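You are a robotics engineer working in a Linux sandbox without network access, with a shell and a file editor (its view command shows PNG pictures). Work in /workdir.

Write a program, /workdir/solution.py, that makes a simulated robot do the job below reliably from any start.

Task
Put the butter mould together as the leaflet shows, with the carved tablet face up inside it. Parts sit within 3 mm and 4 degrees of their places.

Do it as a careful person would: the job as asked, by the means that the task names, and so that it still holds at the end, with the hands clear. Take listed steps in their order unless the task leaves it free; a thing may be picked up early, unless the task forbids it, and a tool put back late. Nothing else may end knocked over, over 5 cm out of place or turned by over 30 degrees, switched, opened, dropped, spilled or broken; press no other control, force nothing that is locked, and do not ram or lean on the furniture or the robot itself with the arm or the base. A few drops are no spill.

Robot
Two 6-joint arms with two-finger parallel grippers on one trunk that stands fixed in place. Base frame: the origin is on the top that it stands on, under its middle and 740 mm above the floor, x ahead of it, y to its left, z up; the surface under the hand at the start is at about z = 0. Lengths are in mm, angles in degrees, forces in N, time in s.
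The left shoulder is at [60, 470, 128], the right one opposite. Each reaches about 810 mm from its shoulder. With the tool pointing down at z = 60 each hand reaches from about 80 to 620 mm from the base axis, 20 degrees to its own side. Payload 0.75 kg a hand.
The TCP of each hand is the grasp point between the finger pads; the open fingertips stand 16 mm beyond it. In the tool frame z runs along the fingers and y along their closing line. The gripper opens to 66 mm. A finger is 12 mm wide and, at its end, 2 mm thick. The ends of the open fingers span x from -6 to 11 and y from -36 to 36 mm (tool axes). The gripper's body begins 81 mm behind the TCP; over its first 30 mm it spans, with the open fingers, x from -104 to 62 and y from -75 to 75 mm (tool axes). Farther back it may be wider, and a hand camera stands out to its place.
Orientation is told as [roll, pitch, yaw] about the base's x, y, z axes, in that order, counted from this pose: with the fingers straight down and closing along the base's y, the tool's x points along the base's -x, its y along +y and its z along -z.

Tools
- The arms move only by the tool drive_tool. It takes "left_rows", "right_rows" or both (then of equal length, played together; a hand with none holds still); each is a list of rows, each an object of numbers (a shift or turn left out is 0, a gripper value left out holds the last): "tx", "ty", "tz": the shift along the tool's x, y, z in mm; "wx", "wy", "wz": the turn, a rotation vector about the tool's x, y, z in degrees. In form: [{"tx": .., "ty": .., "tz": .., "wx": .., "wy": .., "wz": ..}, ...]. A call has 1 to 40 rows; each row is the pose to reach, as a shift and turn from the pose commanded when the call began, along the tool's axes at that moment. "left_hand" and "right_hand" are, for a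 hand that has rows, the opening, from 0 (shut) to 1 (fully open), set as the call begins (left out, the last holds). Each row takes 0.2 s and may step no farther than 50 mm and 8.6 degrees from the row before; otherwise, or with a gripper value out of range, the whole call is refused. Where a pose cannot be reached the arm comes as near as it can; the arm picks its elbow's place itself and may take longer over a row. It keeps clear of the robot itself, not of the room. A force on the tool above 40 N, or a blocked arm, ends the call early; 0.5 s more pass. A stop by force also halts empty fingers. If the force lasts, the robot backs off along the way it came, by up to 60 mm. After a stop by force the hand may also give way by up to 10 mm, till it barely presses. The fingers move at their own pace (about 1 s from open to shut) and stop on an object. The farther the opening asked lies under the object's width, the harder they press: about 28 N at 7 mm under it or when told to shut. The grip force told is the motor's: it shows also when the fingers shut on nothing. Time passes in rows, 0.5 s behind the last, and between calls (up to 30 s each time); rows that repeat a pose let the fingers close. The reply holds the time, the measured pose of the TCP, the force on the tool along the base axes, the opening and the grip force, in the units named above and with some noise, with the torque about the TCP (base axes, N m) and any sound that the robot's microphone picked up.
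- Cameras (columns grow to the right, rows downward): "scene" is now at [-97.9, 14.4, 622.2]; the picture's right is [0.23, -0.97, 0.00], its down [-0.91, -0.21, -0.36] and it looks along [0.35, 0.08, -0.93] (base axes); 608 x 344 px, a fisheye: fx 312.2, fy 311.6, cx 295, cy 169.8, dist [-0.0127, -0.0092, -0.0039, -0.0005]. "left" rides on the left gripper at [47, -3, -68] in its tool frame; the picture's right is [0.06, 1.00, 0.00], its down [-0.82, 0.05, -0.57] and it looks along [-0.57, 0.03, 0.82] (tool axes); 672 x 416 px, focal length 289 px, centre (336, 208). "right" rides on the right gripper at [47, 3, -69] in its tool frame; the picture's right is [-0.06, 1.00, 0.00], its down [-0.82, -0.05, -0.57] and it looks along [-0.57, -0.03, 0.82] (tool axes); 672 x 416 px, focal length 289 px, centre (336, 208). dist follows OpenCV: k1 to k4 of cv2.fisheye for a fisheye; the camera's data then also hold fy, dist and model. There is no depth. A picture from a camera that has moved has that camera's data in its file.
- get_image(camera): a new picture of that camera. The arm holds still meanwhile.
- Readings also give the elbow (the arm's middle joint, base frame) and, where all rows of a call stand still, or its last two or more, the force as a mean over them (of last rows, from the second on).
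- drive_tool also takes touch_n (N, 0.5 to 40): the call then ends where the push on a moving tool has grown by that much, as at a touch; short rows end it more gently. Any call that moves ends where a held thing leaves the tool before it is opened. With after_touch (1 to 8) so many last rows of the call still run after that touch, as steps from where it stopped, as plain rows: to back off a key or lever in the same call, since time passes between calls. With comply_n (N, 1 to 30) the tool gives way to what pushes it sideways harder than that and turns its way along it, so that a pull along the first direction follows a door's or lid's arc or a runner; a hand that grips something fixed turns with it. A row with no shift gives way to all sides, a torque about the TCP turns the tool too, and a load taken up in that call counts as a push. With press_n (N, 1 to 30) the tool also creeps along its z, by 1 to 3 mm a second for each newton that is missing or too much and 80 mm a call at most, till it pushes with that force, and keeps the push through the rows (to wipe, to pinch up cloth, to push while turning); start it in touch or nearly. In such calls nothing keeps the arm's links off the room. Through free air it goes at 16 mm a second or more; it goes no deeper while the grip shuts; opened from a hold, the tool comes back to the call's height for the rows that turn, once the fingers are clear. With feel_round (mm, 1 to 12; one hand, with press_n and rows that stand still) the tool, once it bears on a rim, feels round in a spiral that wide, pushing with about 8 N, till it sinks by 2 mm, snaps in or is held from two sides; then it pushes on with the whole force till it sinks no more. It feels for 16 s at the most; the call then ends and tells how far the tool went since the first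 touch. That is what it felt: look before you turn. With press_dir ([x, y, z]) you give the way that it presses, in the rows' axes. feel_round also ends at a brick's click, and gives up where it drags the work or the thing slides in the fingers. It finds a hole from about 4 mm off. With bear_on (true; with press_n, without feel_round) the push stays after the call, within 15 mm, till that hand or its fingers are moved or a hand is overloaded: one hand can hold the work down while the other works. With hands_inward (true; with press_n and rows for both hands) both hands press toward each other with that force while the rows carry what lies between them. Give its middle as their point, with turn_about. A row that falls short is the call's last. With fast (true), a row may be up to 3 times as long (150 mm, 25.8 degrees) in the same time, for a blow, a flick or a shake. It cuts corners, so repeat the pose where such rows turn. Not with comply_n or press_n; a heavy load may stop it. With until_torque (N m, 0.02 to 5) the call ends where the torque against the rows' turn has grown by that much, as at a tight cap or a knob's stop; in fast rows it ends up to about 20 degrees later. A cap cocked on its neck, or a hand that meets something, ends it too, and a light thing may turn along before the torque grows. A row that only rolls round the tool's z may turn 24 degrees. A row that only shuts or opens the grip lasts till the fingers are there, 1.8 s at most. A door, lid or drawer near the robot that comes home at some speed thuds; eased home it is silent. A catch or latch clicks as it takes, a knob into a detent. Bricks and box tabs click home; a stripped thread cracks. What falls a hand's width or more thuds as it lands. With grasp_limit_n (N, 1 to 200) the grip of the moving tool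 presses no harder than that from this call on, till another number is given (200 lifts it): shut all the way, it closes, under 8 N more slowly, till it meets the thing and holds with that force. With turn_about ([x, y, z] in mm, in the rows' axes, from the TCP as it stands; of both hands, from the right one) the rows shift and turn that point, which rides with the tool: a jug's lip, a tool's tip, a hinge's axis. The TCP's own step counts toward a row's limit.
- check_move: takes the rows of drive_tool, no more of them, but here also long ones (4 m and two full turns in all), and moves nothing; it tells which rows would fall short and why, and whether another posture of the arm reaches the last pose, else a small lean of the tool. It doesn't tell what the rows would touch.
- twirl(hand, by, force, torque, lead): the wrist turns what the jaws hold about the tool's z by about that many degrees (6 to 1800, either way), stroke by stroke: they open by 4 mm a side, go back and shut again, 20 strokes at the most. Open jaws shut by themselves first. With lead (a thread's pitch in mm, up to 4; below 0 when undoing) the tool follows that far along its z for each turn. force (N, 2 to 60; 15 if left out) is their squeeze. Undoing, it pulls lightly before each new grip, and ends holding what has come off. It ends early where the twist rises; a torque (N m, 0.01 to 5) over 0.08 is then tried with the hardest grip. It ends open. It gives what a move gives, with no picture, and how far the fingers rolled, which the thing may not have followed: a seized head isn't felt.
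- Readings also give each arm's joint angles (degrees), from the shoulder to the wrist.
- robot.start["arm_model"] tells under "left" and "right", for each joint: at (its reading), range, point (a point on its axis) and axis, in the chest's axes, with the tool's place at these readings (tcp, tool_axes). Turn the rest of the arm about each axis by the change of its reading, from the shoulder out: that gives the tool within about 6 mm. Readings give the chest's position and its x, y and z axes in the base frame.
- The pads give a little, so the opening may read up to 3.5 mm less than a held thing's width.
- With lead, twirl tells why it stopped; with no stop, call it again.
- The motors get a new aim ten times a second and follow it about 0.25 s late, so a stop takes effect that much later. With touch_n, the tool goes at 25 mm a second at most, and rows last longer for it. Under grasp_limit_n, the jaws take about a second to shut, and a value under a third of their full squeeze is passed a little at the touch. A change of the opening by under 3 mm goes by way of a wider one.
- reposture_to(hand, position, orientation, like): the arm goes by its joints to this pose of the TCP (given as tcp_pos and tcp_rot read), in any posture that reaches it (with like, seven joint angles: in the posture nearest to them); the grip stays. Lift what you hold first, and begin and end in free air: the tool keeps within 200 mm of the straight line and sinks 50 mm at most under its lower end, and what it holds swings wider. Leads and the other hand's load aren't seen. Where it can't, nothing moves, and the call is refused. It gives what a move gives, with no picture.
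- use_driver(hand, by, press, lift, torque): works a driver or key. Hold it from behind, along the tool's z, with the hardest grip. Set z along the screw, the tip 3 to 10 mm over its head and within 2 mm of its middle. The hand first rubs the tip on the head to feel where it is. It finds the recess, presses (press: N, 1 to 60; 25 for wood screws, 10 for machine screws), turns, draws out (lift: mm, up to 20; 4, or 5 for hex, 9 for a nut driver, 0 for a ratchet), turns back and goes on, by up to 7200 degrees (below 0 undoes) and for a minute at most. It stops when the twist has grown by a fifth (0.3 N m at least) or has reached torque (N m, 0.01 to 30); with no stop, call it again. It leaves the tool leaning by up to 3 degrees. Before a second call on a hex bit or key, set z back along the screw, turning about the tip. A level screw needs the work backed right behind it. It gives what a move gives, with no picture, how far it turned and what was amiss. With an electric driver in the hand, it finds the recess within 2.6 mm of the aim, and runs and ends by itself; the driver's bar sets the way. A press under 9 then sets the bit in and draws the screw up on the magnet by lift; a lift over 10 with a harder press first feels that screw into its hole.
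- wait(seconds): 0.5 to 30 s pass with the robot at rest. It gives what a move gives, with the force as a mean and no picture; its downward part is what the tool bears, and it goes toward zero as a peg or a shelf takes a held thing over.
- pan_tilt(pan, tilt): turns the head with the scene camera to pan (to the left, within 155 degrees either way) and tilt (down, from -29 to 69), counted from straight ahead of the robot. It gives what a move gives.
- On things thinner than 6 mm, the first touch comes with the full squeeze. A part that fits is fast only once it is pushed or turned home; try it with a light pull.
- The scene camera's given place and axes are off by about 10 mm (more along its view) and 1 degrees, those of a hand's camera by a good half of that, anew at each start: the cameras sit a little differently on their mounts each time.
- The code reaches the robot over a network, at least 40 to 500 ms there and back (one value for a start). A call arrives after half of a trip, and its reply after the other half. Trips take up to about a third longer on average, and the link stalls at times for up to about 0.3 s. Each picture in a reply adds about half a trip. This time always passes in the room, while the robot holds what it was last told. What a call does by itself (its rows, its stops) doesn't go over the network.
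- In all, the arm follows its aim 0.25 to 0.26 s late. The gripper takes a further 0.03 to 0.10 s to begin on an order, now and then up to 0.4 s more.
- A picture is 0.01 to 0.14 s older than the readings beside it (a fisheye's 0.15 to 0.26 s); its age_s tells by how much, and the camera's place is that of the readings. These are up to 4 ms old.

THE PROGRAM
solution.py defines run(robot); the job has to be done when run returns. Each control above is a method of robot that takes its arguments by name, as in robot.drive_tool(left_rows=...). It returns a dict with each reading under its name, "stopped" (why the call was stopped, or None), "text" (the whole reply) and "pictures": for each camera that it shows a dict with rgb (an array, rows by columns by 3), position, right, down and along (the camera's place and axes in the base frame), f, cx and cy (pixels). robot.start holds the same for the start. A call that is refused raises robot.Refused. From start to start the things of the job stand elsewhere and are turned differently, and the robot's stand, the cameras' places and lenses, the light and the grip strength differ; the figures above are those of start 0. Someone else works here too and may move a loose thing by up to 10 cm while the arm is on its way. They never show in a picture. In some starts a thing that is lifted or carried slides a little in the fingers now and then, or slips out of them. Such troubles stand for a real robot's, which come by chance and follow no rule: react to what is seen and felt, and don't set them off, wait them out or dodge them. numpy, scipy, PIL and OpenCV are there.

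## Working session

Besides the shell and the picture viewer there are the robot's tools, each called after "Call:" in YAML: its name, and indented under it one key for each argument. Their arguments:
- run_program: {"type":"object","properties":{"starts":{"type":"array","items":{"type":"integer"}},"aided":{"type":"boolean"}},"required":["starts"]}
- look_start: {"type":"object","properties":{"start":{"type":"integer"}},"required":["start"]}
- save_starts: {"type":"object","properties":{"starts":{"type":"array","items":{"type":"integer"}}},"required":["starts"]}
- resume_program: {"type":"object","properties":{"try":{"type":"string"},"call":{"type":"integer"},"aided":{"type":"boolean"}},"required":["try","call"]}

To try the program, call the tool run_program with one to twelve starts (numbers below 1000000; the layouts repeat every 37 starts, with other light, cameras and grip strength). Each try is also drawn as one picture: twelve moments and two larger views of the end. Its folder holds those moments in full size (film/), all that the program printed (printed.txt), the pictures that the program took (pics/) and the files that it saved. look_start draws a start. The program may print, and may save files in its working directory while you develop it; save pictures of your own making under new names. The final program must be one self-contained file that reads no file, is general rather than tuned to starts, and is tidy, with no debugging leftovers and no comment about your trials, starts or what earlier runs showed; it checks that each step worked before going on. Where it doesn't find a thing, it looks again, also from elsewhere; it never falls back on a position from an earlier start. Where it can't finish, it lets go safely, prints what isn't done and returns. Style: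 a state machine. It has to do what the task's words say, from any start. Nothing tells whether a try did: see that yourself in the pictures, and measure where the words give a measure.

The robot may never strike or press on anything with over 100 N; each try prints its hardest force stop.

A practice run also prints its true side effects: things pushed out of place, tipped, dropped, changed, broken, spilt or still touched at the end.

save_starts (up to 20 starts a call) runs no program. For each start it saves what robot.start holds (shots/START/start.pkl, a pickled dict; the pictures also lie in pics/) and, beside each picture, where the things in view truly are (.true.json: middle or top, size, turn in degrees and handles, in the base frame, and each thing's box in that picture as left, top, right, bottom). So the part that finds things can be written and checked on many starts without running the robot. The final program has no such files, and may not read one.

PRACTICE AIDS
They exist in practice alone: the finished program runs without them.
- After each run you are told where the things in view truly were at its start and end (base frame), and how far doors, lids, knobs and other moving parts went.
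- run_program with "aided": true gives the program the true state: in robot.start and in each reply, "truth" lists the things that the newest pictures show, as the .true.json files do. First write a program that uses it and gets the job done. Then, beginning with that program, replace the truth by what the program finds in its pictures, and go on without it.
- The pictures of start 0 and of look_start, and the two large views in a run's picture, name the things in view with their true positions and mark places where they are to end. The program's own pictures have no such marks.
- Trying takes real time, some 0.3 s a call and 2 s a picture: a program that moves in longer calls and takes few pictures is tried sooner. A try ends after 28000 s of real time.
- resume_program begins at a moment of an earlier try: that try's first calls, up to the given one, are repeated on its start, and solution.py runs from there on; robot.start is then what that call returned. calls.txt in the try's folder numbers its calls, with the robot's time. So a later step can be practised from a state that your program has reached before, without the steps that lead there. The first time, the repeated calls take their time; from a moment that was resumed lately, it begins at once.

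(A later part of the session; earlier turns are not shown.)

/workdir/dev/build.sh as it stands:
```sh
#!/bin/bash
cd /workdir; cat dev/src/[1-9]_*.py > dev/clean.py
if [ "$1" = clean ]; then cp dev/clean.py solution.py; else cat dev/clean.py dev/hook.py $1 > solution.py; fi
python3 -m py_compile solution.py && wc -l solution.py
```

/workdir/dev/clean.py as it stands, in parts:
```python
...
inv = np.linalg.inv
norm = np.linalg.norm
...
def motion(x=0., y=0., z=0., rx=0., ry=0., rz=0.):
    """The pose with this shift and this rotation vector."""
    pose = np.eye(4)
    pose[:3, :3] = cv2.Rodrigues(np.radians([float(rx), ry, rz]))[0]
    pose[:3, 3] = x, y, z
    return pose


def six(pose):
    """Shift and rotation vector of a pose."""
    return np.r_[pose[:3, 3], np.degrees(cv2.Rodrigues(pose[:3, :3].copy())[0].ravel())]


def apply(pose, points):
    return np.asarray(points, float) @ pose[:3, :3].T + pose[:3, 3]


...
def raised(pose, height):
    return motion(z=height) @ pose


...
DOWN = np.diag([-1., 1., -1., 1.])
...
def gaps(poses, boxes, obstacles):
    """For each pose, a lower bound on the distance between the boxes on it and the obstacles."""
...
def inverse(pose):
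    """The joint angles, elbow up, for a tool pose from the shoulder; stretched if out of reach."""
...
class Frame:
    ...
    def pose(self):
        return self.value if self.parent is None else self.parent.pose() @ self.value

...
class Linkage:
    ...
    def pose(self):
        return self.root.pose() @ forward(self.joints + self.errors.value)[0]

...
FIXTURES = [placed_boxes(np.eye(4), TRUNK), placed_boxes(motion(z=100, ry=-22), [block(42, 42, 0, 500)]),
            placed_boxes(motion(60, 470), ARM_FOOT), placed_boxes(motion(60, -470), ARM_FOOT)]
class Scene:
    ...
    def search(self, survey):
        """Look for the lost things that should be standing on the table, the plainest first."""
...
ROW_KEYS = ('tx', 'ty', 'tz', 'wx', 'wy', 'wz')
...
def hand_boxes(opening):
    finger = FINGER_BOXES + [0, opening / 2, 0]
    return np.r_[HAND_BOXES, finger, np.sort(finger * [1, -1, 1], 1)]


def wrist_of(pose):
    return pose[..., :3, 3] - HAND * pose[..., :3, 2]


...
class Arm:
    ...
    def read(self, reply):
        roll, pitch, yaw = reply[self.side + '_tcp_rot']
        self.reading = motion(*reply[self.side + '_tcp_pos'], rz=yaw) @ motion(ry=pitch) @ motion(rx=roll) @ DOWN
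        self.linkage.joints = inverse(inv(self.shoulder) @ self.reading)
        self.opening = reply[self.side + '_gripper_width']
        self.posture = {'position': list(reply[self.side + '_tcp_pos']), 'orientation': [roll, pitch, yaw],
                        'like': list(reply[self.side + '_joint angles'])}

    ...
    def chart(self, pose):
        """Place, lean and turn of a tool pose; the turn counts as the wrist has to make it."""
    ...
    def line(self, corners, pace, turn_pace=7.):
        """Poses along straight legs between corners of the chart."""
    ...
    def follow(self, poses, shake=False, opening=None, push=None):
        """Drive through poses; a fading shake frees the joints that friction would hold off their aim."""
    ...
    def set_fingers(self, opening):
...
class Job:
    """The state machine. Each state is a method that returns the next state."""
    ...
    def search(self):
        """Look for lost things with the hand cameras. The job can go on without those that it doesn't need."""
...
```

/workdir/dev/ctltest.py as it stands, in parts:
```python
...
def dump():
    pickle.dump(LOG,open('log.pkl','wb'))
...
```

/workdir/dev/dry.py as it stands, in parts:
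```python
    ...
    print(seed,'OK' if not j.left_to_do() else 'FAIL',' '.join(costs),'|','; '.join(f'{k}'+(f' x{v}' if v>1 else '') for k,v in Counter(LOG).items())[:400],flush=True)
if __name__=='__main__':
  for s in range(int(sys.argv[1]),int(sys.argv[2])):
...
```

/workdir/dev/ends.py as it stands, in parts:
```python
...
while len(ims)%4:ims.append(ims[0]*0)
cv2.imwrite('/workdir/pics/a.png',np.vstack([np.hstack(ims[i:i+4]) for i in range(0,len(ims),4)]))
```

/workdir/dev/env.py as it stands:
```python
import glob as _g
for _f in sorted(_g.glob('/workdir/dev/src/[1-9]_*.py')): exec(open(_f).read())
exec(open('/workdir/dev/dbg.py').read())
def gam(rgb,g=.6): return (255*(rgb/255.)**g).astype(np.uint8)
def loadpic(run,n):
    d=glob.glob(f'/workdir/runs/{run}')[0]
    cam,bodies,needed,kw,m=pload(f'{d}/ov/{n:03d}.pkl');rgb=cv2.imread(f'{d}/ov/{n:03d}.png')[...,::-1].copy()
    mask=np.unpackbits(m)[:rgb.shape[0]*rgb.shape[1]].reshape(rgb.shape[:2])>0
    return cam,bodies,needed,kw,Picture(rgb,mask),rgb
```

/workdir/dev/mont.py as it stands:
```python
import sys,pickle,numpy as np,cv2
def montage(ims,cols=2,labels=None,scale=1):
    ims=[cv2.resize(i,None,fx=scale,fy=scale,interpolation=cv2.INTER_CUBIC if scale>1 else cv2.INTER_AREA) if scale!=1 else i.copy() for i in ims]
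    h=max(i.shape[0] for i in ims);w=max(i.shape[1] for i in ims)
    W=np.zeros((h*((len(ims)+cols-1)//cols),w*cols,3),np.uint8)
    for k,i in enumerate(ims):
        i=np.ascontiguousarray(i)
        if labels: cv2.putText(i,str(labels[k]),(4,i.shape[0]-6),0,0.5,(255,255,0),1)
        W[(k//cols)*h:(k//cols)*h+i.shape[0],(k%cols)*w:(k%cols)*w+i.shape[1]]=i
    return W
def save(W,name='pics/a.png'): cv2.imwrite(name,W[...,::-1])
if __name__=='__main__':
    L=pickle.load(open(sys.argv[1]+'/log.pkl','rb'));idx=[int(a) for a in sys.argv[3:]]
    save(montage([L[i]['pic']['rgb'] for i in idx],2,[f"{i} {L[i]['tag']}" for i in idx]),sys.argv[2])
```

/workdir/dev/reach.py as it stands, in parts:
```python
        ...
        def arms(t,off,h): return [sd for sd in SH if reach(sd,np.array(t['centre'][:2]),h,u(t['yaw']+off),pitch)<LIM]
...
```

```bash
cd /workdir; cat > dev/x5.py <<'EOF'

def run(robot):
    np.set_printoptions(linewidth=200,suppress=True,precision=1)
    job=Job(robot);arm=job.arms[1];out=[]
    arm.follow(arm.line([arm.chart(arm.pose()),arm.chart(raised(arm.pose(),60)),arm.chart(motion(300,-400,250)@DOWN)],42))
    n=0
    for bearing in (20,60):
      for z in (10,45):
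        for yaw in range(-150,151,50):
          for pitch in (0,25,-25):
            rs=np.arange(300,95,-6.)
            poses=[motion(60,-470,rz=bearing)@motion(r,0,z,rz=yaw)@motion(ry=pitch)@DOWN for r in rs]
            rows=[dict(zip(ROW_KEYS,map(float,six(inv(arm.command)@p)))) for p in [raised(poses[0],60)]+poses]
            r=robot.check_move(right_rows=rows)
            out.append((bearing,z,yaw,pitch,r['text'],{k:v for k,v in r.items() if k!='pictures'}))
            if n<3 or n==20:print(bearing,z,yaw,pitch,r['text'][:900],list(r))
            n+=1
    pickle.dump(out,open('out.pkl','wb'))
    p=[motion(60,-470,rz=20)@motion(r,0,z,rz=0)@DOWN for r,z in((300,100),(250,40),(100,30))]
    ps=arm.line([arm.chart(arm.pose())]+[arm.chart(q) for q in p[:2]],40);arm.follow(ps)
    rows=[dict(zip(ROW_KEYS,map(float,six(inv(arm.command)@motion(60,-470,rz=20)@motion(r,0,40)@DOWN)))) for r in range(240,80,-10)]
    r=robot.drive_tool(right_rows=rows);print(r['text'],r['stopped'],list(r))
EOF
dev/build.sh dev/x5.py
```

```text
2424 solution.py
```

Call:
run_program:
  starts: [7]

```text
start 7: the program ran to its end; ended at 28 s after 91 calls; force stops 0; side effects: none; picture: runs/032_start7/film.png
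truly, at the start (base frame, mm): butter mould base middle [226.0, -44.0, 14.0], turned -145.0 degrees; carved tablet middle [225.0, -429.0, 9.0], turned -91.0 degrees; grooved side middle [151.0, 226.0, 38.0], turned -87.0 degrees; end board middle [402.0, 296.0, 34.0], turned -89.0 degrees; wooden clamp middle [376.0, -499.0, 23.0], turned -28.0 degrees; grooved side middle [207.0, 229.0, 38.0], turned -87.0 degrees; end board middle [405.0, 200.0, 34.0], turned -89.0 degrees; wooden clamp middle [319.0, -241.0, 23.0], turned 99.0 degrees; butter rammer middle [457.0, -302.0, 32.0], turned -99.0 degrees; leaflet middle [591.0, 10.0, 133.0], turned -96.0 degrees; end holder middle [404.0, 248.0, 8.0], turned -89.0 degrees; side holder middle [179.0, 228.0, 8.0], turned -87.0 degrees
truly, at the end (base frame, mm): butter mould base middle [226.0, -44.0, 14.0], turned -145.0 degrees; carved tablet middle [225.0, -429.0, 9.0], turned -91.0 degrees; grooved side middle [151.0, 226.0, 38.0], turned -87.0 degrees; end board middle [402.0, 296.0, 34.0], turned -89.0 degrees; wooden clamp middle [376.0, -499.0, 23.0], turned -28.0 degrees; grooved side middle [207.0, 229.0, 38.0], turned -87.0 degrees; end board middle [405.0, 200.0, 34.0], turned -89.0 degrees; wooden clamp middle [319.0, -241.0, 23.0], turned 99.0 degrees; butter rammer middle [457.0, -302.0, 32.0], turned -99.0 degrees; leaflet middle [591.0, 10.0, 133.0], turned -96.0 degrees; end holder middle [404.0, 248.0, 8.0], turned -89.0 degrees; side holder middle [179.0, 228.0, 8.0], turned -87.0 degrees
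6, 27, 28, 29, 30, 31, 32, 33, 34, 35, 36 (row 26: the arm would meet the robot's body; short by 8.0 mm and 0.0 degrees; no clear posture reaches the last pose from here) ['stopped', 'text', 'right hand would fall short', 'pictures']
20 10 -150 25 right hand would fall short: row 13, 14, 15, 16, 17, 18, 19, 20, 21, 22, 23, 24, 25, 26, 27, 28, 29, 30, 31, 32, 33, 34, 35, 36 (row 13: the arm would meet the robot's body; short by 5.0 mm and 0.0 degrees; no clear posture reaches the last pose from here) ['stopped', 'text', 'right hand would fall short', 'pictures']
20 10 -150 -25 right hand would fall short: row 29, 30, 31, 32, 33, 34, 35, 36 (row 29: the arm would meet the robot's body; short by 3.0 mm and 0.0 degrees; no clear posture reaches the last pose from here) ['stopped', 'text', 'right hand would fall short', 'pictures']
20 10 150 -25 right hand would fall short: row 31, 32, 33, 34, 35, 36 (row 31: the arm would meet the robot's body; short by 7.0 mm and 0.0 degrees; no clear posture reaches the last pose from here) ['stopped', 'text', 'right hand would fall short', 'pictures']
clock: 27.4
left_tcp_pos: [347.9, 67.9, 211.9]
left_tcp_rot: [1.5, 1.1, -0.1]
left_ft_force: [0.0, 1.4, -0.2]
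left_moment: [0.03, 0.03, 0.03]
left_gripper_width: 65.6
left_grasp_force: 0.2
left_joint angles: [54.4, 31.2, 0.0, 47.7, 0.1, 102.9, 54.3]
left_elbow: [178.8, 304.7, 354.9]
right_tcp_pos: [188.5, -422.7, 37.9]
right_tcp_rot: [0.0, 0.4, 19.8]
right_ft_force: [3.0, 2.2, -0.5]
right_moment: [0.02, -0.08, -0.04]
right_gripper_width: 66.0
right_grasp_force: 0.1
right_joint angles: [20.2, -30.9, 0.0, 157.4, -0.1, 54.0, 0.4]
right_elbow: [-35.9, -504.6, 417.1]
right hand out of reach, approached as far as the arm can: row 12 (row 12: the arm would meet the robot's body; short by 5.0 mm and 0.0 degrees)
right joints allow a turn about the tool's z of: [10.0, 0.0]
chest position: [0.0, 0.1, 127.9]
chest axes: [[1.0, 0.0, 0.0], [0.0, 1.0, 0.0], [0.0, 0.0, 1.0]]
head pan, tilt: [0.0, 63.1] None ['stopped', 'text', 'clock', 'left_tcp_pos', 'left_tcp_rot', 'left_ft_force', 'left_moment', 'left_gripper_width', 'left_grasp_force', 'left_joint angles', 'left_elbow', 'right_tcp_pos', 'right_tcp_rot', 'right_ft_force', 'right_moment', 'right_gripper_width', 'right_grasp_force', 'right_joint angles', 'right_elbow', 'right hand out of reach, approached as far as the arm can', "right joints allow a turn about the tool's z of", 'chest position', 'chest axes', 'head pan, tilt', 'pictures']
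```

```bash
cd /workdir; cat > dev/t.py <<'EOF'
exec(open('/workdir/dev/env.py').read())
import re
out=pickle.load(open('runs/032_start7/out.pkl','rb'));rs=np.arange(300,95,-6.)
D=[]
for b,z,yaw,pitch,t,r in out:
    m=re.search(r'\(row (\d+): ([^;]*); short by ([\d.]+)',t)
    if not m: print(b,z,yaw,pitch,t[:80]);continue
    k=int(m[1]);r=rs[k-2]+float(m[3]) if k>1 else 999
    P=motion(60,-470,rz=b)@motion(r,0,z,rz=yaw)@motion(ry=pitch)@DOWN
    q=inverse(inv(motion(60,-470,128))@P)
    g=gaps([P],hand_boxes(66),FIXTURES[3])[0]
    w=wrist_of(P)-[60,-470,128]
    D.append((b,z,yaw,pitch,r,q,g))
    if b==20 or z==10 and pitch==0:print(b,z,yaw,pitch,'r',r,'q',q.round(),'gap',g.round(),'wrist',norm(w[:2]).round(),norm(w).round(),m[2][-12:])
EOF
python3 dev/t.py
```

```text
20 10 -150 0 r 164.0 q [ 20. -18. 156.   0.  42. 150.] gap 5.0 wrist 164.0 183.0 robot's body
20 10 -150 25 r 239.0 q [  6. -12. 156.  46.  24.  95.] gap 29.0 wrist 171.0 182.0 robot's body
20 10 -150 -25 r 141.0 q [ 31.  -4. 147.  -9.  61. 167.] gap 6.0 wrist 218.0 227.0 robot's body
20 10 -100 0 r 192.0 q [ 20. -13. 151.   0.  42. 100.] gap 36.0 wrist 192.0 209.0 robot's body
20 10 -100 25 r 192.0 q [ -5.  -8. 152.  33.  48.  50.] gap 24.0 wrist 196.0 206.0 robot's body
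20 10 -100 -25 r 185.0 q [ 43.  -4. 148. -26.  54. 141.] gap 26.0 wrist 216.0 225.0 robot's body
20 10 -50 0 r 174.0 q [ 20. -16. 154.   0.  42.  50.] gap 26.0 wrist 174.0 192.0 robot's body
20 10 -50 25 r 149.0 q [  2.  -5. 148.  15.  59.  22.] gap 15.0 wrist 213.0 222.0 robot's body
20 10 -50 -25 r 203.0 q [ 43. -14. 158. -43.  37. 109.] gap 23.0 wrist 162.0 174.0 robot's body
20 10 0 0 r 170.0 q [ 20. -17. 155.   0.  42.  -0.] gap 21.0 wrist 170.0 189.0 robot's body
20 10 0 25 r 119.0 q [ 20.  -6. 150.   0.  61.   0.] gap -0.0 wrist 203.0 213.0 robot's body
20 10 0 -25 r 208.0 q [ 20. -23. 165.  -0.  13.   0.] gap 10.0 wrist 124.0 139.0 robot's body
20 10 50 0 r 180.0 q [ 20. -15. 153.   0.  42. -50.] gap 24.0 wrist 180.0 198.0 robot's body
20 10 50 25 r 162.0 q [ 37.  -3. 146. -16.  59. -23.] gap 9.0 wrist 226.0 234.0 robot's body
20 10 50 -25 r 206.0 q [  -3.  -13.  157.   43.   36. -108.] gap 26.0 wrist 165.0 177.0 robot's body
20 10 100 0 r 192.0 q [  20.  -13.  151.    0.   42. -100.] gap 36.0 wrist 192.0 209.0 robot's body
20 10 100 25 r 196.0 q [ 45.  -7. 151. -33.  48. -50.] gap 24.0 wrist 199.0 209.0 robot's body
20 10 100 -25 r 174.0 q [  -4.   -6.  150.   26.   54. -142.] gap 21.0 wrist 206.0 216.0 robot's body
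20 10 150 0 r 157.0 q [  20.  -20.  157.    0.   43. -150.] gap -18.0 wrist 157.0 177.0 robot's body
20 10 150 25 r 243.0 q [ 34. -11. 155. -46.  24. -96.] gap 16.0 wrist 175.0 186.0 robot's body
20 10 150 -25 r 133.0 q [   8.   -5.  149.    9.   61. -168.] gap 4.0 wrist 210.0 220.0 robot's body
20 45 -150 0 r 159.0 q [ 20. -27. 153.   0.  54. 150.] gap -0.0 wrist 159.0 197.0 robot's body
20 45 -150 25 r 214.0 q [  3. -26. 157.  32.  35. 109.] gap 6.0 wrist 147.0 177.0 robot's body
20 45 -150 -25 r 141.0 q [ 31. -11. 145.  -8.  70. 166.] gap 12.0 wrist 218.0 239.0 robot's body
20 45 -100 0 r 174.0 q [ 20. -23. 151.   0.  53. 100.] gap 24.0 wrist 174.0 210.0 robot's body
20 45 -100 25 r 173.0 q [ -8. -19. 152.  28.  58.  55.] gap 25.0 wrist 179.0 204.0 robot's body
20 45 -100 -25 r 173.0 q [ 44. -13. 147. -23.  63. 138.] gap 23.0 wrist 205.0 227.0 robot's body
20 45 -50 0 r 166.0 q [ 20. -25. 152.   0.  53.  50.] gap 30.0 wrist 166.0 203.0 robot's body
20 45 -50 25 r 151.0 q [  3. -11. 145.  14.  68.  25.] gap 25.0 wrist 215.0 236.0 robot's body
20 45 -50 -25 r 191.0 q [ 45. -25. 157. -34.  47.  98.] gap 19.0 wrist 151.0 180.0 robot's body
20 45 0 0 r 131.0 q [ 20. -34. 158.   0.  57.   0.] gap -8.0 wrist 131.0 175.0 robot's body
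20 45 0 25 r 129.0 q [ 20. -12. 146.   0.  71.   0.] gap 19.0 wrist 213.0 235.0 robot's body
20 45 0 -25 r 159.0 q [ 20. -50. 168.   0.  37.  -0.] gap -32.0 wrist 75.0 123.0 robot's body
20 45 50 0 r 173.0 q [ 20. -24. 151.   0.  53. -50.] gap 22.0 wrist 173.0 209.0 robot's body
20 45 50 25 r 158.0 q [ 37. -10. 144. -14.  68. -25.] gap 21.0 wrist 222.0 243.0 robot's body
20 45 50 -25 r 192.0 q [ -5. -25. 156.  34.  47. -98.] gap 29.0 wrist 152.0 181.0 robot's body
20 45 100 0 r 177.0 q [  20.  -23.  150.    0.   52. -100.] gap 26.0 wrist 177.0 212.0 robot's body
20 45 100 25 r 180.0 q [ 47. -17. 151. -29.  58. -55.] gap 17.0 wrist 185.0 209.0 robot's body
20 45 100 -25 r 170.0 q [  -4.  -14.  148.   23.   63. -138.] gap 28.0 wrist 203.0 225.0 robot's body
20 45 150 0 r 150.0 q [  20.  -29.  155.    0.   54. -150.] gap -22.0 wrist 150.0 190.0 robot's body
20 45 150 25 r 192.0 q [  40.  -32.  161.  -31.   39. -108.] gap -7.0 wrist 126.0 160.0 robot's body
20 45 150 -25 r 132.0 q [   8.  -13.  146.    8.   70. -166.] gap 3.0 wrist 209.0 231.0 robot's body
60 10 -150 0 r 155.0 q [ 60. -20. 158.   0.  43. 150.] gap -11.0 wrist 155.0 175.0 robot's body
60 10 -100 0 r 187.0 q [ 60. -14. 152.   0.  42. 100.] gap 20.0 wrist 187.0 204.0 robot's body
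60 10 -50 0 r 179.0 q [ 60. -15. 153.   0.  42.  50.] gap 11.0 wrist 179.0 197.0 robot's body
60 10 0 0 r 167.0 q [ 60. -18. 155.   0.  42.   0.] gap 10.0 wrist 167.0 186.0 robot's body
60 10 50 0 r 168.0 q [ 60. -18. 155.   0.  42. -50.] gap 21.0 wrist 168.0 187.0 robot's body
60 10 100 0 r 186.0 q [  60.  -14.  152.    0.   42. -100.] gap 17.0 wrist 186.0 203.0 robot's body
60 10 150 0 r 999 q [  60.   74.   11.    0.   95. -150.] gap 695.0 wrist 999.0 1002.0 he shoulder)
```

```bash
cd /workdir; ls -d runs/*_start7 runs/*_start81 runs/*_start44; for d in runs/0[12]*_start7; do echo $d; grep -m4 "plan \|RECOVER" $d/dev.txt | cut -c1-200; done; cat runs/025_start81/printed.txt | head; sed -n 18,50p runs/025_start81/calls.txt | tr '\n' ';'; python3 - <<'EOF'
import json,numpy as np
L=[]
for s in range(37):
    for t in json.load(open(f'/workdir/shots/{s}/pics/000_scene.true.json'))['things']:
        c=t['centre'];r=min(np.hypot(c[0]-60,c[1]-y) for y in(470,-470))
        if r<240 and 'holder' not in t['name']:L.append((round(r),s,t['name'],round((t['yaw']-np.degrees(np.arctan2(c[1]-470*np.sign(c[1]),c[0]-60))+90)%180-90)))
print(sorted(L))
EOF
```

```text
runs/017_start7
runs/025_start81
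runs/032_start7
runs/017_start7
[   24]   plan right base cost 0.2 grasp [ 3.  0. 37.  0.  0.  0.] at [231. -52.   0.] seat [214. -12.   0.   0.   0.   0.]
[   31]   plan right base cost 0.2 grasp [ 3.  0. 37.  0.  0.  0.] at [231. -49.   0.] seat [214. -12.   0.   0.   0.   0.]
[   67]   plan right tablet cost 1.6 grasp [ 3.  0. 24.  0.  0.  0.] at [ 226. -432.    0.] seat [  0.   0.  21.   0.   0. 180.]
[   73]   plan right tablet cost 1.9 grasp [ 3.  0. 24.  0.  0.  0.] at [ 225. -433.    0.] seat [  0.   0.  21.   0.   0. 180.]
The butter mould is together.
18 21.4 s drive_tool;19 21.5 s get_image;20 21.6 s get_image;21 28.6 s drive_tool;22 28.7 s get_image;23 31.6 s drive_tool;24 35.0 s drive_tool;25 35.0 s get_image;26 38.9 s drive_tool;27 40.2 s drive_tool;28 41.0 s drive_tool;29 42.2 s drive_tool;30 43.4 s drive_tool;31 45.6 s drive_tool;32 45.6 s get_image;33 48.3 s drive_tool;34 49.1 s reposture_to;35 51.5 s drive_tool;36 52.3 s reposture_to;37 53.5 s drive_tool;38 54.2 s drive_tool;39 56.2 s drive_tool;40 58.0 s drive_tool;41 58.1 s get_image;42 63.5 s drive_tool;43 63.8 s get_image;44 70.9 s drive_tool;45 70.9 s get_image;46 73.1 s drive_tool;47 74.9 s drive_tool;48 75.0 s get_image;49 77.2 s drive_tool;50 77.9 s drive_tool;[(150, 23, 'wooden clamp', -35), (151, 36, 'wooden clamp', -25), (156, 3, 'wooden clamp', 18), (164, 20, 'grooved side', -70), (170, 7, 'carved tablet', 75), (173, 11, 'carved tablet', 15), (174, 10, 'grooved side', -52), (176, 24, 'wooden clamp', 33), (179, 10, 'carved tablet', 87), (185, 1, 'grooved side', -36), (189, 28, 'grooved side', -76), (190, 20, 'wooden clamp', -85), (192, 2, 'grooved side', -51), (194, 27, 'grooved side', -5), (198, 14, 'grooved side', -83), (198, 25, 'carved tablet', -65), (199, 33, 'grooved side', -50), (200,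 5, 'wooden clamp', 83), (202, 16, 'wooden clamp', 32), (202, 21, 'wooden clamp', -76), (205, 6, 'grooved side', -50), (207, 22, 'grooved side', -5), (207, 27, 'grooved side', -21), (208, 9, 'carved tablet', -10), (209, 9, 'grooved side', -74), (209, 26, 'grooved side', -31), (210, 8, 'wooden clamp', 5), (210, 22, 'grooved side', 11), (210, 25, 'wooden clamp', 51), (212, 1, 'butter rammer', 46), (213, 15, 'wooden clamp', -53), (213, 34, 'grooved side', -23), (215, 12, 'grooved side', -22), (217, 20, 'grooved side', -75), (218, 31, 'carved tablet', 62), (220, 36, 'carved tablet', 81), (221, 10, 'grooved side', -60), (223, 1, 'grooved side', -48), (223, 19, 'wooden clamp', 55), (223, 32, 'grooved side', -17), (224, 24, 'grooved side', -1), (225, 0, 'grooved side', -14), (225, 5, 'wooden clamp', 73), (226, 12, 'wooden clamp', 54), (226, 21, 'grooved side', -23), (226, 29, 'grooved side', -30), (228, 17, 'carved tablet', 81), (230, 35, 'grooved side', -62), (231, 0, 'wooden clamp', 20), (232, 24, 'grooved side', -15), (232, 30, 'grooved side', -60), (234, 3, 'butter mould base', 17), (234, 5, 'grooved side', -12), (235, 21, 'carved tablet', 24), (238, 17, 'wooden clamp', -7), (239, 2, 'grooved side', -60)]ls: cannot access 'runs/*_start44': No such file or directory
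```

```bash
cd /workdir; sed -n '/\[   67\] CHOOSE/,/AIM/p' runs/017_start7/dev.txt | cut -c1-200 | head -20; python3 - <<'EOF'
import pickle,numpy as np,glob
np.set_printoptions(linewidth=200,suppress=True,precision=1)
for run,lo,hi in(('017_start7',66,86),):
    for r in pickle.load(open(f'runs/{run}/rec.pkl','rb')):
        if lo<r['clock']<hi: print(f"{r['clock']:.0f}",r['side'][0],r['state'],len(r['cmd']),'aim',r['aim'],'q',r['q'],'F',r['force'],r['width'])
# big elbows anywhere
from collections import Counter
for f in sorted(glob.glob('runs/0[123]*/rec.pkl')):
    R=pickle.load(open(f,'rb'))
    e=[(r['cmd'][:,2].max(),r['state'],abs(r['aim']-r['q']).max()) for r in R if r['cmd'][:,2].max()>146]
    b=max([abs(r.get('bias',np.zeros(1))).max() for r in R] or [0])
    if e or b>1.5:print(f[5:-8],len(e),f'{max([x[0] for x in e] or [0]):.0f}',set(x[1] for x in e),f'lag {max([x[2] for x in e] or [0]):.1f} bias {b:.1f}')
EOF
```

```text
[   67] CHOOSE call 41
[   67]   plan right tablet cost 1.6 grasp [ 3.  0. 24.  0.  0.  0.] at [ 226. -432.    0.] seat [  0.   0.  21.   0.   0. 180.]
[   67] INSPECT call 41 right tablet w 66.0
[   73]   pic 10 call 43 (0.5s) base:219/0.84 ramm:26/0.85 *tabl:123/0.99 clam:184/0.96 clam:109/0.83 [ 1.5  3.3 -1.3 -0.2  0.2  0.3]
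[   73]   plan right tablet cost 1.9 grasp [ 3.  0. 24.  0.  0.  0.] at [ 225. -433.    0.] seat [  0.   0.  21.   0.   0. 180.]
[   73] GRASP call 43 right tablet w 66.0
[   78]   pic 11 call 46 (0.8s) *tabl:240/0.18 clam:68/0.96 [ 0.8  0.3  0.9 -0.1 -0.3 -0. ]
[   78] RECOVER call 46 right tablet w 66.0 Missing(<<run_path>.Body object at 0x7fe9b649ad70>) tablet
[   78] RETREAT call 46 right tablet w 66.0
[   81] SURVEY call 47
[   86]   HEAD 12 call 49 (0.3s) base:387/0.99 sh:238/0.81 eh:133/0.93 ramm:99/0.89 tabl:77/0.00 clam:81/0.93 clam:85/0.87 side:160/0.65 side:165/0.62 end:47/0.96 end:45/0.91
[   86]   HEAD 13 call 49 (0.2s) base:387/0.99 sh:238/0.81 eh:133/0.93 ramm:100/0.89 tabl:77/0.60 clam:81/0.93 clam:85/0.87 side:161/0.65 side:165/0.62 end:47/0.96 end:45/0.91
[   86] CHOOSE call 49
[   86] RECOVER call 49 Trouble('no arm can bring the tablet to the base') 
[   86] RETREAT call 49
[   86] SURVEY call 49
[   86]   HEAD 14 call 50 (0.2s) base:387/0.99 sh:238/0.80 eh:132/0.95 ramm:100/0.90 tabl:79/0.61 clam:81/0.93 clam:85/0.87 side:162/0.67 side:165/0.62 end:46/0.96 end:45/0.91
[   86]   HEAD 15 call 50 (0.2s) base:387/0.99 sh:238/0.80 eh:132/0.95 ramm:100/0.90 tabl:79/0.62 clam:81/0.93 clam:85/0.87 side:161/0.67 side:165/0.62 end:46/0.96 end:45/0.91
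[   86] CHOOSE call 50
[   86] RECOVER call 50 Trouble('no arm can bring the tablet to the base') 
67 r survey 19 aim [-23.3 -19.1 105.5  -2.1  92.8 -24.7] q [-23.1 -19.6 105.7  -1.6  92.5 -24.4] F [-2.6  0.3 -1.4] 66.0
73 r inspect 17 aim [  0.8 -36.6 137.8  -2.3  77.7 -89.3] q [  0.6 -37.4 137.5  -2.6  78.3 -89.9] F [-0.2 -0.2  2.3] 66.0
76 r grasp 6 aim [ 16.7 -27.7 150.2  -2.5  56.5 -73.6] q [ 16.5 -28.3 150.   -2.7  56.8 -73.1] F [-0.3 -0.8  2.6] 66.0
78 r grasp 14 aim [ 16.6 -24.4 152.5  -2.5  50.8 -73.5] q [ 16.3 -26.5 151.3  -2.9  53.5 -73.6] F [0.4 0.3 1.5] 66.0
81 r retreat 9 aim [ 16.4 -32.4 145.4  -2.8  65.4 -73.7] q [ 16.1 -32.9 144.5  -2.9  67.3 -74.5] F [ 0.3  0.  -2.9] 66.0
86 r survey 18 aim [-22.8 -20.  106.1  -2.2  92.8 -24.3] q [-22.3 -19.8 104.5  -2.3  93.8 -24.2] F [-2.3  2.2 -2.8] 66.0
011_start1 1 149 {None} lag 0.2 bias 0.4
013_start2 3 147 {'grasp'} lag 0.4 bias 0.5
013_start4 4 149 {'grasp'} lag 1.2 bias 0.5
013_start5 19 153 {'grasp'} lag 1.0 bias 0.5
017_start10 7 152 {'grasp'} lag 0.7 bias 0.6
017_start11 7 155 {'grasp', 'carry'} lag 0.5 bias 1.1
017_start7 3 153 {'grasp', 'retreat'} lag 2.7 bias 0.5
019_start12 4 149 {'grasp'} lag 0.6 bias 0.6
019_start14 3 146 {'grasp'} lag 0.4 bias 0.7
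019_start16 4 148 {'grasp'} lag 1.0 bias 0.6
020_start14 3 146 {'grasp'} lag 0.2 bias 0.7
020_start21 3 147 {'grasp', 'retreat'} lag 0.6 bias 0.8
020_start22 4 150 {'grasp'} lag 0.4 bias 0.4
020_start23 5 149 {'grasp'} lag 0.7 bias 0.6
020_start24 14 154 {'grasp', 'carry'} lag 0.7 bias 0.6
020_start25 6 151 {'grasp'} lag 0.9 bias 3.0
020_start26 3 147 {'grasp'} lag 0.3 bias 0.5
020_start27 6 154 {'grasp', 'carry'} lag 0.5 bias 0.5
022_start31 7 149 {'grasp'} lag 0.6 bias 0.5
022_start33 4 150 {'grasp'} lag 0.6 bias 0.7
022_start36 3 147 {'grasp'} lag 0.5 bias 0.6
022_start46 5 148 {'grasp'} lag 0.7 bias 0.5
022_start48 7 154 {'grasp', 'carry'} lag 0.8 bias 0.5
026_start86 4 149 {'grasp'} lag 0.4 bias 0.6
026_start88 3 146 {'grasp'} lag 0.2 bias 0.5
026_start95 9 149 {'grasp'} lag 0.6 bias 0.7
026_start96 4 150 {'grasp'} lag 0.7 bias 0.5
026_start97 6 153 {'grasp'} lag 1.0 bias 0.5
030_start100 4 151 {'grasp'} lag 0.8 bias 0.5
030_start101 4 149 {'grasp'} lag 0.5 bias 0.5
030_start102 4 148 {'grasp'} lag 0.6 bias 0.5
030_start103 10 152 {'grasp'} lag 0.8 bias 0.5
030_start105 5 149 {'grasp'} lag 0.6 bias 0.5
030_start106 5 154 {'grasp'} lag 0.6 bias 0.6
030_start94 4 149 {'grasp'} lag 0.3 bias 0.7
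030_start98 10 148 {'grasp'} lag 0.7 bias 0.6
030_start99 6 152 {'grasp'} lag 1.0 bias 0.5
031_start110 35 156 {'grasp', 'retreat'} lag 19.8 bias 6.9
031_start112 4 150 {'grasp'} lag 0.5 bias 2.0
031_start113 4 151 {'grasp'} lag 0.5 bias 0.6
031_start114 3 146 {'grasp'} lag 0.2 bias 2.2
031_start118 54 155 {'grasp', 'finish', 'survey', 'retreat'} lag 21.0 bias 8.9
```

```bash
cd /workdir; cat > dev/x5.py <<'EOF'

def run(robot):
    import re
    job=Job(robot);out=[];rng=np.random.default_rng(int(time.time()*1e3)%100000+os.getpid());t0=time.time()
    for arm in job.arms:
      s=arm.outward
      arm.follow(arm.line([arm.chart(arm.pose()),arm.chart(raised(arm.pose(),60)),arm.chart(motion(330,400*s,250)@DOWN)],42))
    for arm in job.arms:
      s=arm.outward
      for opening in (66,30):
        arm.set_fingers(opening)
        for n in range(110):
            b=-s*rng.uniform(-60,100);z=rng.choice([rng.uniform(3,50),rng.uniform(3,200)]);yaw=rng.uniform(-150,150);pitch=rng.choice([0,rng.uniform(-28,28),rng.uniform(-28,28)]);roll=rng.choice([0,0,rng.uniform(-12,12)])
            rs=np.arange(300,80,-6.)
            poses=[motion(60,470*s,rz=b)@motion(r,0,z,rz=yaw)@motion(ry=pitch)@motion(rx=roll)@DOWN for r in rs]
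            way=[motion(60,470*s,rz=b/2)@motion(300,0,200,rz=yaw/2)@DOWN]
            rows=[dict(zip(ROW_KEYS,map(float,six(inv(arm.command)@p)))) for p in way+[raised(poses[0],60)]+poses]
            try:r=robot.check_move(**{arm.side+'_rows':rows})
            except robot.Refused as e:continue
            out.append((s,opening,b,z,yaw,pitch,roll,r['text']))
    pickle.dump(out,open('out.pkl','wb'));print(len(out),time.time()-t0)
EOF
dev/build.sh dev/x5.py
```

```text
2423 solution.py
```

Call:
run_program:
  starts: [7,10,23]
  aided: true

```text
start 7: the program ran to its end; ended at 104 s after 454 calls; force stops 0; side effects: none; picture: runs/033_start7/film.png
truly, at the start (base frame, mm): butter mould base middle [226.0, -44.0, 14.0], turned -145.0 degrees; carved tablet middle [225.0, -429.0, 9.0], turned -91.0 degrees; grooved side middle [151.0, 226.0, 38.0], turned -87.0 degrees; end board middle [402.0, 296.0, 34.0], turned -89.0 degrees; wooden clamp middle [376.0, -499.0, 23.0], turned -28.0 degrees; grooved side middle [207.0, 229.0, 38.0], turned -87.0 degrees; end board middle [405.0, 200.0, 34.0], turned -89.0 degrees; wooden clamp middle [319.0, -241.0, 23.0], turned 99.0 degrees; butter rammer middle [457.0, -302.0, 32.0], turned -99.0 degrees; leaflet middle [591.0, 10.0, 133.0], turned -96.0 degrees; end holder middle [404.0, 248.0, 8.0], turned -89.0 degrees; side holder middle [179.0, 228.0, 8.0], turned -87.0 degrees
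truly, at the end (base frame, mm): butter mould base middle [226.0, -44.0, 14.0], turned -145.0 degrees; carved tablet middle [225.0, -429.0, 9.0], turned -91.0 degrees; grooved side middle [151.0, 226.0, 38.0], turned -87.0 degrees; end board middle [402.0, 296.0, 34.0], turned -89.0 degrees; wooden clamp middle [376.0, -499.0, 23.0], turned -28.0 degrees; grooved side middle [207.0, 229.0, 38.0], turned -87.0 degrees; end board middle [405.0, 200.0, 34.0], turned -89.0 degrees; wooden clamp middle [319.0, -241.0, 23.0], turned 99.0 degrees; butter rammer middle [457.0, -302.0, 32.0], turned -99.0 degrees; end holder middle [404.0, 248.0, 8.0], turned -89.0 degrees; side holder middle [179.0, 228.0, 8.0], turned -87.0 degrees
440 342.11317324638367

start 10: the program ran to its end; ended at 125 s after 454 calls; force stops 0; side effects: none; picture: runs/033_start10/film.png
truly, at the start (base frame, mm): butter mould base middle [337.0, 46.0, 14.0], turned 178.0 degrees; carved tablet middle [158.0, -320.0, 9.0], turned 144.0 degrees; grooved side middle [166.0, 332.0, 38.0], turned -104.0 degrees; end board middle [465.0, 385.0, 34.0], turned -94.0 degrees; wooden clamp middle [186.0, -148.0, 23.0], turned -55.0 degrees; grooved side middle [220.0, 318.0, 38.0], turned -104.0 degrees; end board middle [457.0, 289.0, 34.0], turned -94.0 degrees; wooden clamp middle [395.0, -241.0, 23.0], turned 85.0 degrees; butter rammer middle [356.0, -135.0, 32.0], turned 142.0 degrees; end holder middle [461.0, 337.0, 8.0], turned -94.0 degrees; side holder middle [193.0, 325.0, 8.0], turned -104.0 degrees; leaflet middle [615.0, 85.0, 133.0], turned -92.0 degrees
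truly, at the end (base frame, mm): butter mould base middle [337.0, 46.0, 14.0], turned 178.0 degrees; carved tablet middle [158.0, -320.0, 9.0], turned 144.0 degrees; grooved side middle [166.0, 332.0, 38.0], turned -104.0 degrees; end board middle [465.0, 385.0, 34.0], turned -94.0 degrees; wooden clamp middle [186.0, -148.0, 23.0], turned -55.0 degrees; grooved side middle [220.0, 318.0, 38.0], turned -104.0 degrees; end board middle [457.0, 289.0, 34.0], turned -94.0 degrees; wooden clamp middle [395.0, -241.0, 23.0], turned 85.0 degrees; butter rammer middle [356.0, -135.0, 32.0], turned 142.0 degrees; end holder middle [461.0, 337.0, 8.0], turned -94.0 degrees; side holder middle [193.0, 325.0, 8.0], turned -104.0 degrees
440 379.74087595939636

start 23: the program ran to its end; ended at 234 s after 454 calls; force stops 0; side effects: none; picture: runs/033_start23/film.png
truly, at the start (base frame, mm): butter mould base middle [347.0, -96.0, 14.0], turned -3.0 degrees; carved tablet middle [366.0, -444.0, 9.0], turned -118.0 degrees; grooved side middle [239.0, 194.0, 38.0], turned -99.0 degrees; end board middle [421.0, 218.0, 34.0], turned -100.0 degrees; wooden clamp middle [86.0, -203.0, 23.0], turned -173.0 degrees; grooved side middle [294.0, 185.0, 38.0], turned -99.0 degrees; end board middle [403.0, 124.0, 34.0], turned -100.0 degrees; wooden clamp middle [121.0, -333.0, 23.0], turned 31.0 degrees; butter rammer middle [316.0, -242.0, 32.0], turned 167.0 degrees; end holder middle [412.0, 171.0, 8.0], turned -100.0 degrees; side holder middle [267.0, 190.0, 8.0], turned -99.0 degrees; leaflet middle [614.0, -4.0, 133.0], turned -77.0 degrees
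truly, at the end (base frame, mm): butter mould base middle [347.0, -96.0, 14.0], turned -3.0 degrees; carved tablet middle [366.0, -444.0, 9.0], turned -118.0 degrees; grooved side middle [239.0, 194.0, 38.0], turned -99.0 degrees; end board middle [421.0, 218.0, 34.0], turned -100.0 degrees; wooden clamp middle [86.0, -203.0, 23.0], turned -173.0 degrees; grooved side middle [294.0, 185.0, 38.0], turned -99.0 degrees; end board middle [403.0, 124.0, 34.0], turned -100.0 degrees; wooden clamp middle [121.0, -333.0, 23.0], turned 31.0 degrees; butter rammer middle [316.0, -242.0, 32.0], turned 167.0 degrees; side holder middle [267.0, 190.0, 8.0], turned -99.0 degrees; end holder middle [412.0, 171.0, 8.0], turned -100.0 degrees
440 466.3874089717865
```

```bash
cd /workdir; cat > dev/t_foot.py <<'EOF'
exec(open('/workdir/dev/env.py').read())
import re
rs=np.arange(300,80,-6.);D=[];why=Counter()
for f in glob.glob('runs/033_*/out.pkl'):
  for s,op,b,z,yaw,pitch,roll,t in pickle.load(open(f,'rb')):
    m=re.search(r'fall short: row ([\d, ]+) \(row (\d+): ([^;]*); short by ([\d.]+)',t)
    if not m: why['none']+=1;continue
    k=int(m[2]);why[m[3][:40],k>3]+=1
    if k<=3 or 'body' not in m[3]:continue
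    r=rs[k-3]+float(m[4])
    D.append((s,op,b,z,yaw,pitch,roll,r))
D=np.array(D)
def P(d,dr=0): return motion(rz=d[2])@motion(d[7]+dr,0,d[3],rz=d[4])@motion(ry=d[5])@motion(rx=d[6])@DOWN
T=np.array([P(d) for d in D]);Q=np.array([inverse(motion(z=-128)@t) for t in T])
if __name__=='__main__':
  print(why,len(D))
  import matplotlib;matplotlib.use('Agg');import matplotlib.pyplot as plt
  fig,ax=plt.subplots(2,2,figsize=(13,9));ax=ax.ravel()
  m=(D[:,5]==0)&(D[:,6]==0)
  c=ax[0].scatter(D[m,4],D[m,7],c=D[m,3],cmap='turbo',s=14);plt.colorbar(c);ax[0].set_title('r by yaw, colour z')
  k=m&(D[:,3]<50);c=ax[1].scatter(D[k,4],D[k,7],c=D[k,2],cmap='turbo',s=14+20*(D[k,1]>40));plt.colorbar(c);ax[1].set_title('colour bearing, size opening')
  c=ax[2].scatter(Q[:,5],Q[:,2],c=Q[:,4],cmap='turbo',s=8);plt.colorbar(c);ax[2].set_title('elbow by spin')
  p=np.array([apply(t,[0,0,-100]) for t in T]);c=ax[3].scatter(norm(p[:,:2],axis=1),p[:,2],c=abs(Q[:,5]),cmap='turbo',s=8);plt.colorbar(c)
  plt.tight_layout();plt.savefig('pics/a.png',dpi=80)
EOF
python3 dev/t_foot.py
```

```text
Counter({("the arm would meet the robot's body", True): 983, 'none': 259, ('joint 6 at its end (1 is at the shoulder', False): 77, ("the arm can't take that pose from this p", True): 1}) 983Traceback (most recent call last):
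  File "/workdir/dev/t_foot.py", line 17, in <module>
    import matplotlib;matplotlib.use('Agg');import matplotlib.pyplot as plt
    ^^^^^^^^^^^^^^^^^
ModuleNotFoundError: No module named 'matplotlib'
```

View /workdir/pics/a.png

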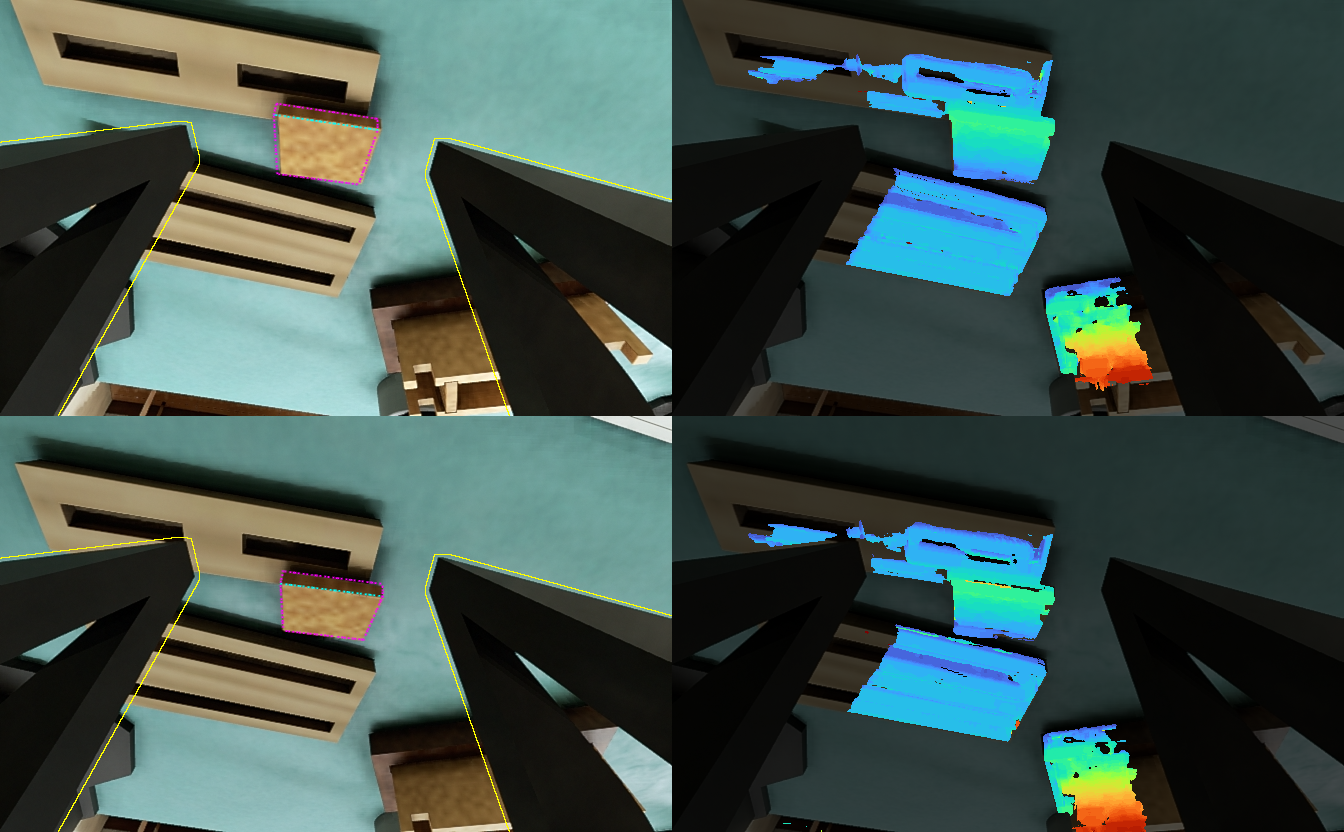

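```bash
cd /workdir; cat >> dev/dbg.py <<'EOF'
def scatter(x,y,c,title='',s=None,W=640,H=420):
    im=np.full((H,W,3),255,np.uint8);f=lambda v,a,b:(a+(v-v.min())/(np.ptp(v)+1e-9)*(b-a))
    col=cv2.applyColorMap(f(c,0,255).astype(np.uint8)[:,None],cv2.COLORMAP_TURBO)[:,0,::-1]
    for t in np.linspace(0,1,6):
        u,v=int(45+t*(W-60)),int(H-25-t*(H-50));cv2.line(im,(u,25),(u,H-25),(225,)*3);cv2.line(im,(45,v),(W-15,v),(225,)*3)
        cv2.putText(im,f'{x.min()+t*np.ptp(x):.0f}',(u-12,H-8),0,.4,(0,0,0));cv2.putText(im,f'{y.min()+t*np.ptp(y):.0f}',(4,v+4),0,.4,(0,0,0))
    for i,(u,v) in enumerate(zip(f(x,45,W-15),f(y,H-25,25))):cv2.circle(im,(int(u),int(v)),3 if s is None else int(s[i]),tuple(map(int,col[i])),-1)
    cv2.putText(im,f'{title} c {c.min():.0f}..{c.max():.0f}',(50,15),0,.45,(0,0,0));return im
EOF
python3 - <<'EOF'
s=open('/workdir/dev/t_foot.py').read();s=s[:s.index("  import matplotlib")]+'''  m=(D[:,5]==0)&(D[:,6]==0);k=m&(D[:,3]<50);p=np.array([apply(t,[0,0,-100]) for t in T])
  save(montage([scatter(D[m,4],D[m,7],D[m,3],'r by yaw, colour z'),scatter(D[k,4],D[k,7],D[k,2],'colour bearing, size opening',2+2*(D[k,1]>40)),
   scatter(Q[:,5],Q[:,2],Q[:,4],'elbow by spin, colour q5'),scatter(norm(p[:,:2],axis=1),p[:,2],abs(Q[:,5]),'body point r,z colour spin')],2))
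'''
open('/workdir/dev/t_foot.py','w').write(s)
EOF
python3 dev/t_foot.py
```

```text
Counter({("the arm would meet the robot's body", True): 983, 'none': 259, ('joint 6 at its end (1 is at the shoulder', False): 77, ("the arm can't take that pose from this p", True): 1}) 983
```

View /workdir/pics/a.png

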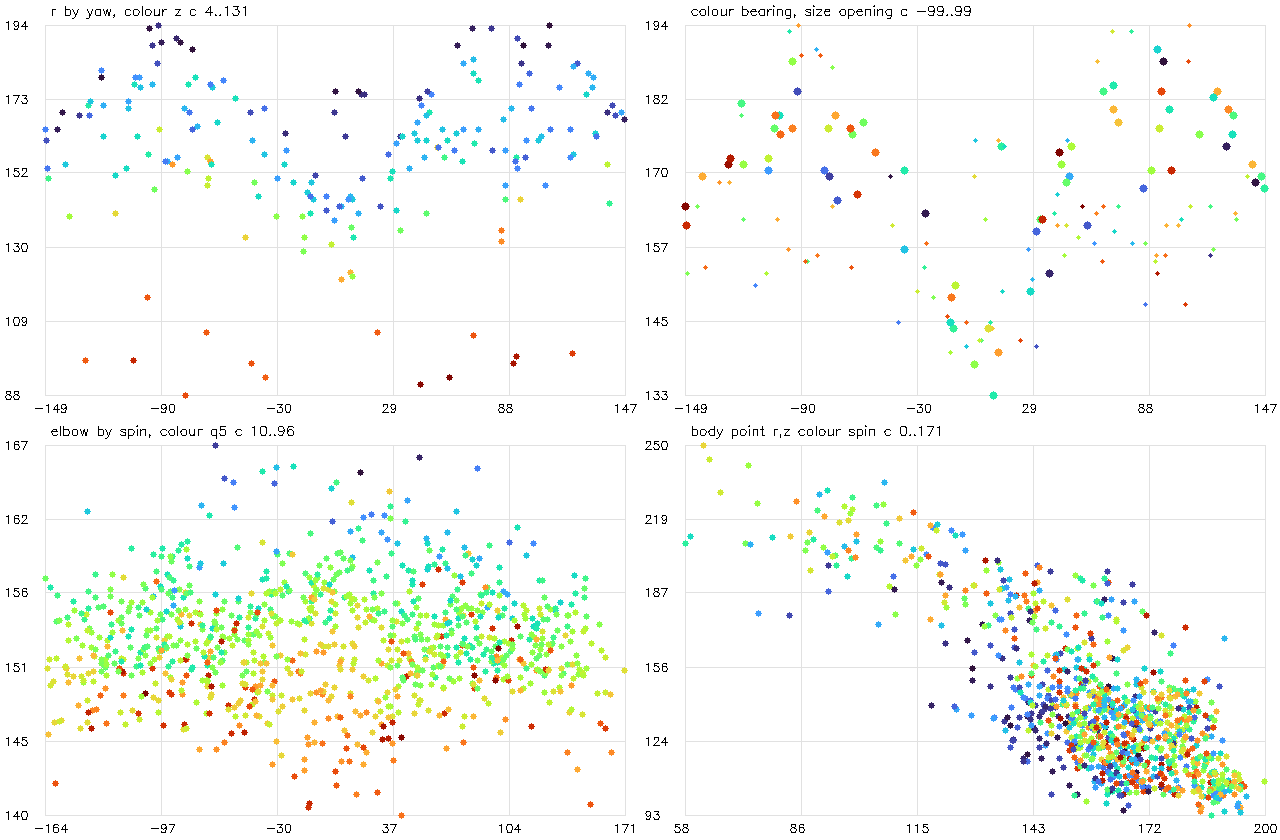

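```bash
cd /workdir; cat > dev/t.py <<'EOF'
__name__='x';exec(open('/workdir/dev/t_foot.py').read())
from scipy.optimize import least_squares
o=D[:,1]/2
def dist(p,T,o,parts=False):
    hx,hy,H,cx=p[:4];S=p[4:].reshape(-1,5);out=[]
    for x,y,k,z,R in S:
        for s in(1,-1):
            c=T[:,:3,3]+T[:,:3,0]*x+T[:,:3,1]*(s*(y+k*o))[:,None]+T[:,:3,2]*z
            dx=np.maximum(abs(c[:,0]-cx)-abs(hx),0);dy=np.maximum(abs(c[:,1])-abs(hx),0)
            rad=np.hypot(dx,dy)-hy
            out.append(np.hypot(np.maximum(rad,0),np.maximum(c[:,2]-H,0))+np.minimum(np.maximum(rad,c[:,2]-H),0)-R)
    return np.array(out) if parts else np.min(out,0)
rng=np.random.default_rng(0)
for K in (2,3,4):
  best=None
  for it in range(12):
    S0=np.array([[0,10,1,0,50],[0,50,0,-90,50],[50,0,0,-80,50],[0,30,1,-50,50]])[:K]+rng.normal(0,1,(K,5))*[15,10,0,20,10]
    p0=np.r_[rng.uniform(0,50),rng.uniform(10,50),rng.uniform(60,110),0,S0.ravel()]
    def f(p):
        d=dist(p,T,o);T2=T.copy();T2[:,:2,3]*=1+3/norm(T[:,:2,3],axis=1,keepdims=True)
        return np.r_[d,(p-p0)*.02,3*np.maximum(1.5-(dist(p,T2,o)-d),0)]
    r=least_squares(f,p0,loss='soft_l1',f_scale=2,max_nfev=60)
    if best is None or r.cost<best.cost:best=r
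  p=best.x;d=dist(p,T,o);print(K,'pct',np.percentile(d,[1,5,25,50,75,95,99]),p[:4]);print(p[4:].reshape(-1,5),np.bincount(dist(p,T,o,1).argmin(0)//2))
EOF
OMP_NUM_THREADS=1 python3 dev/t.py
```

```text
2 pct [-14.32 -10.78  -4.48   0.08   3.85   9.81  16.82] [16.32 21.33 51.24  4.98]
[[  -1.43   59.35   -2.86  -24.46   96.81]
 [   2.61   24.56    0.39 -113.1   127.18]] [600 383]
3 pct [-14.72 -10.04  -3.62   0.07   3.43   9.79  17.06] [18.01 28.86 55.82  5.7 ]
[[  -4.89   -2.1     1.05  -19.21   85.33]
 [   0.42   24.96    0.36 -123.47  121.66]
 [  20.24  -20.33   -1.01  -38.04   67.71]] [431 306 246]
4 pct [-14.2   -9.41  -3.52   0.06   3.08   9.03  15.59] [18.16 30.31 59.85  5.74]
[[  -5.48   -3.9     1.08  -23.25   84.98]
 [  -1.79   44.73    0.28 -119.07  103.05]
 [  91.42    1.87    0.31  -78.64   32.82]
 [  20.54   20.91    0.98  -41.66   66.02]] [442 222  43 276]
```

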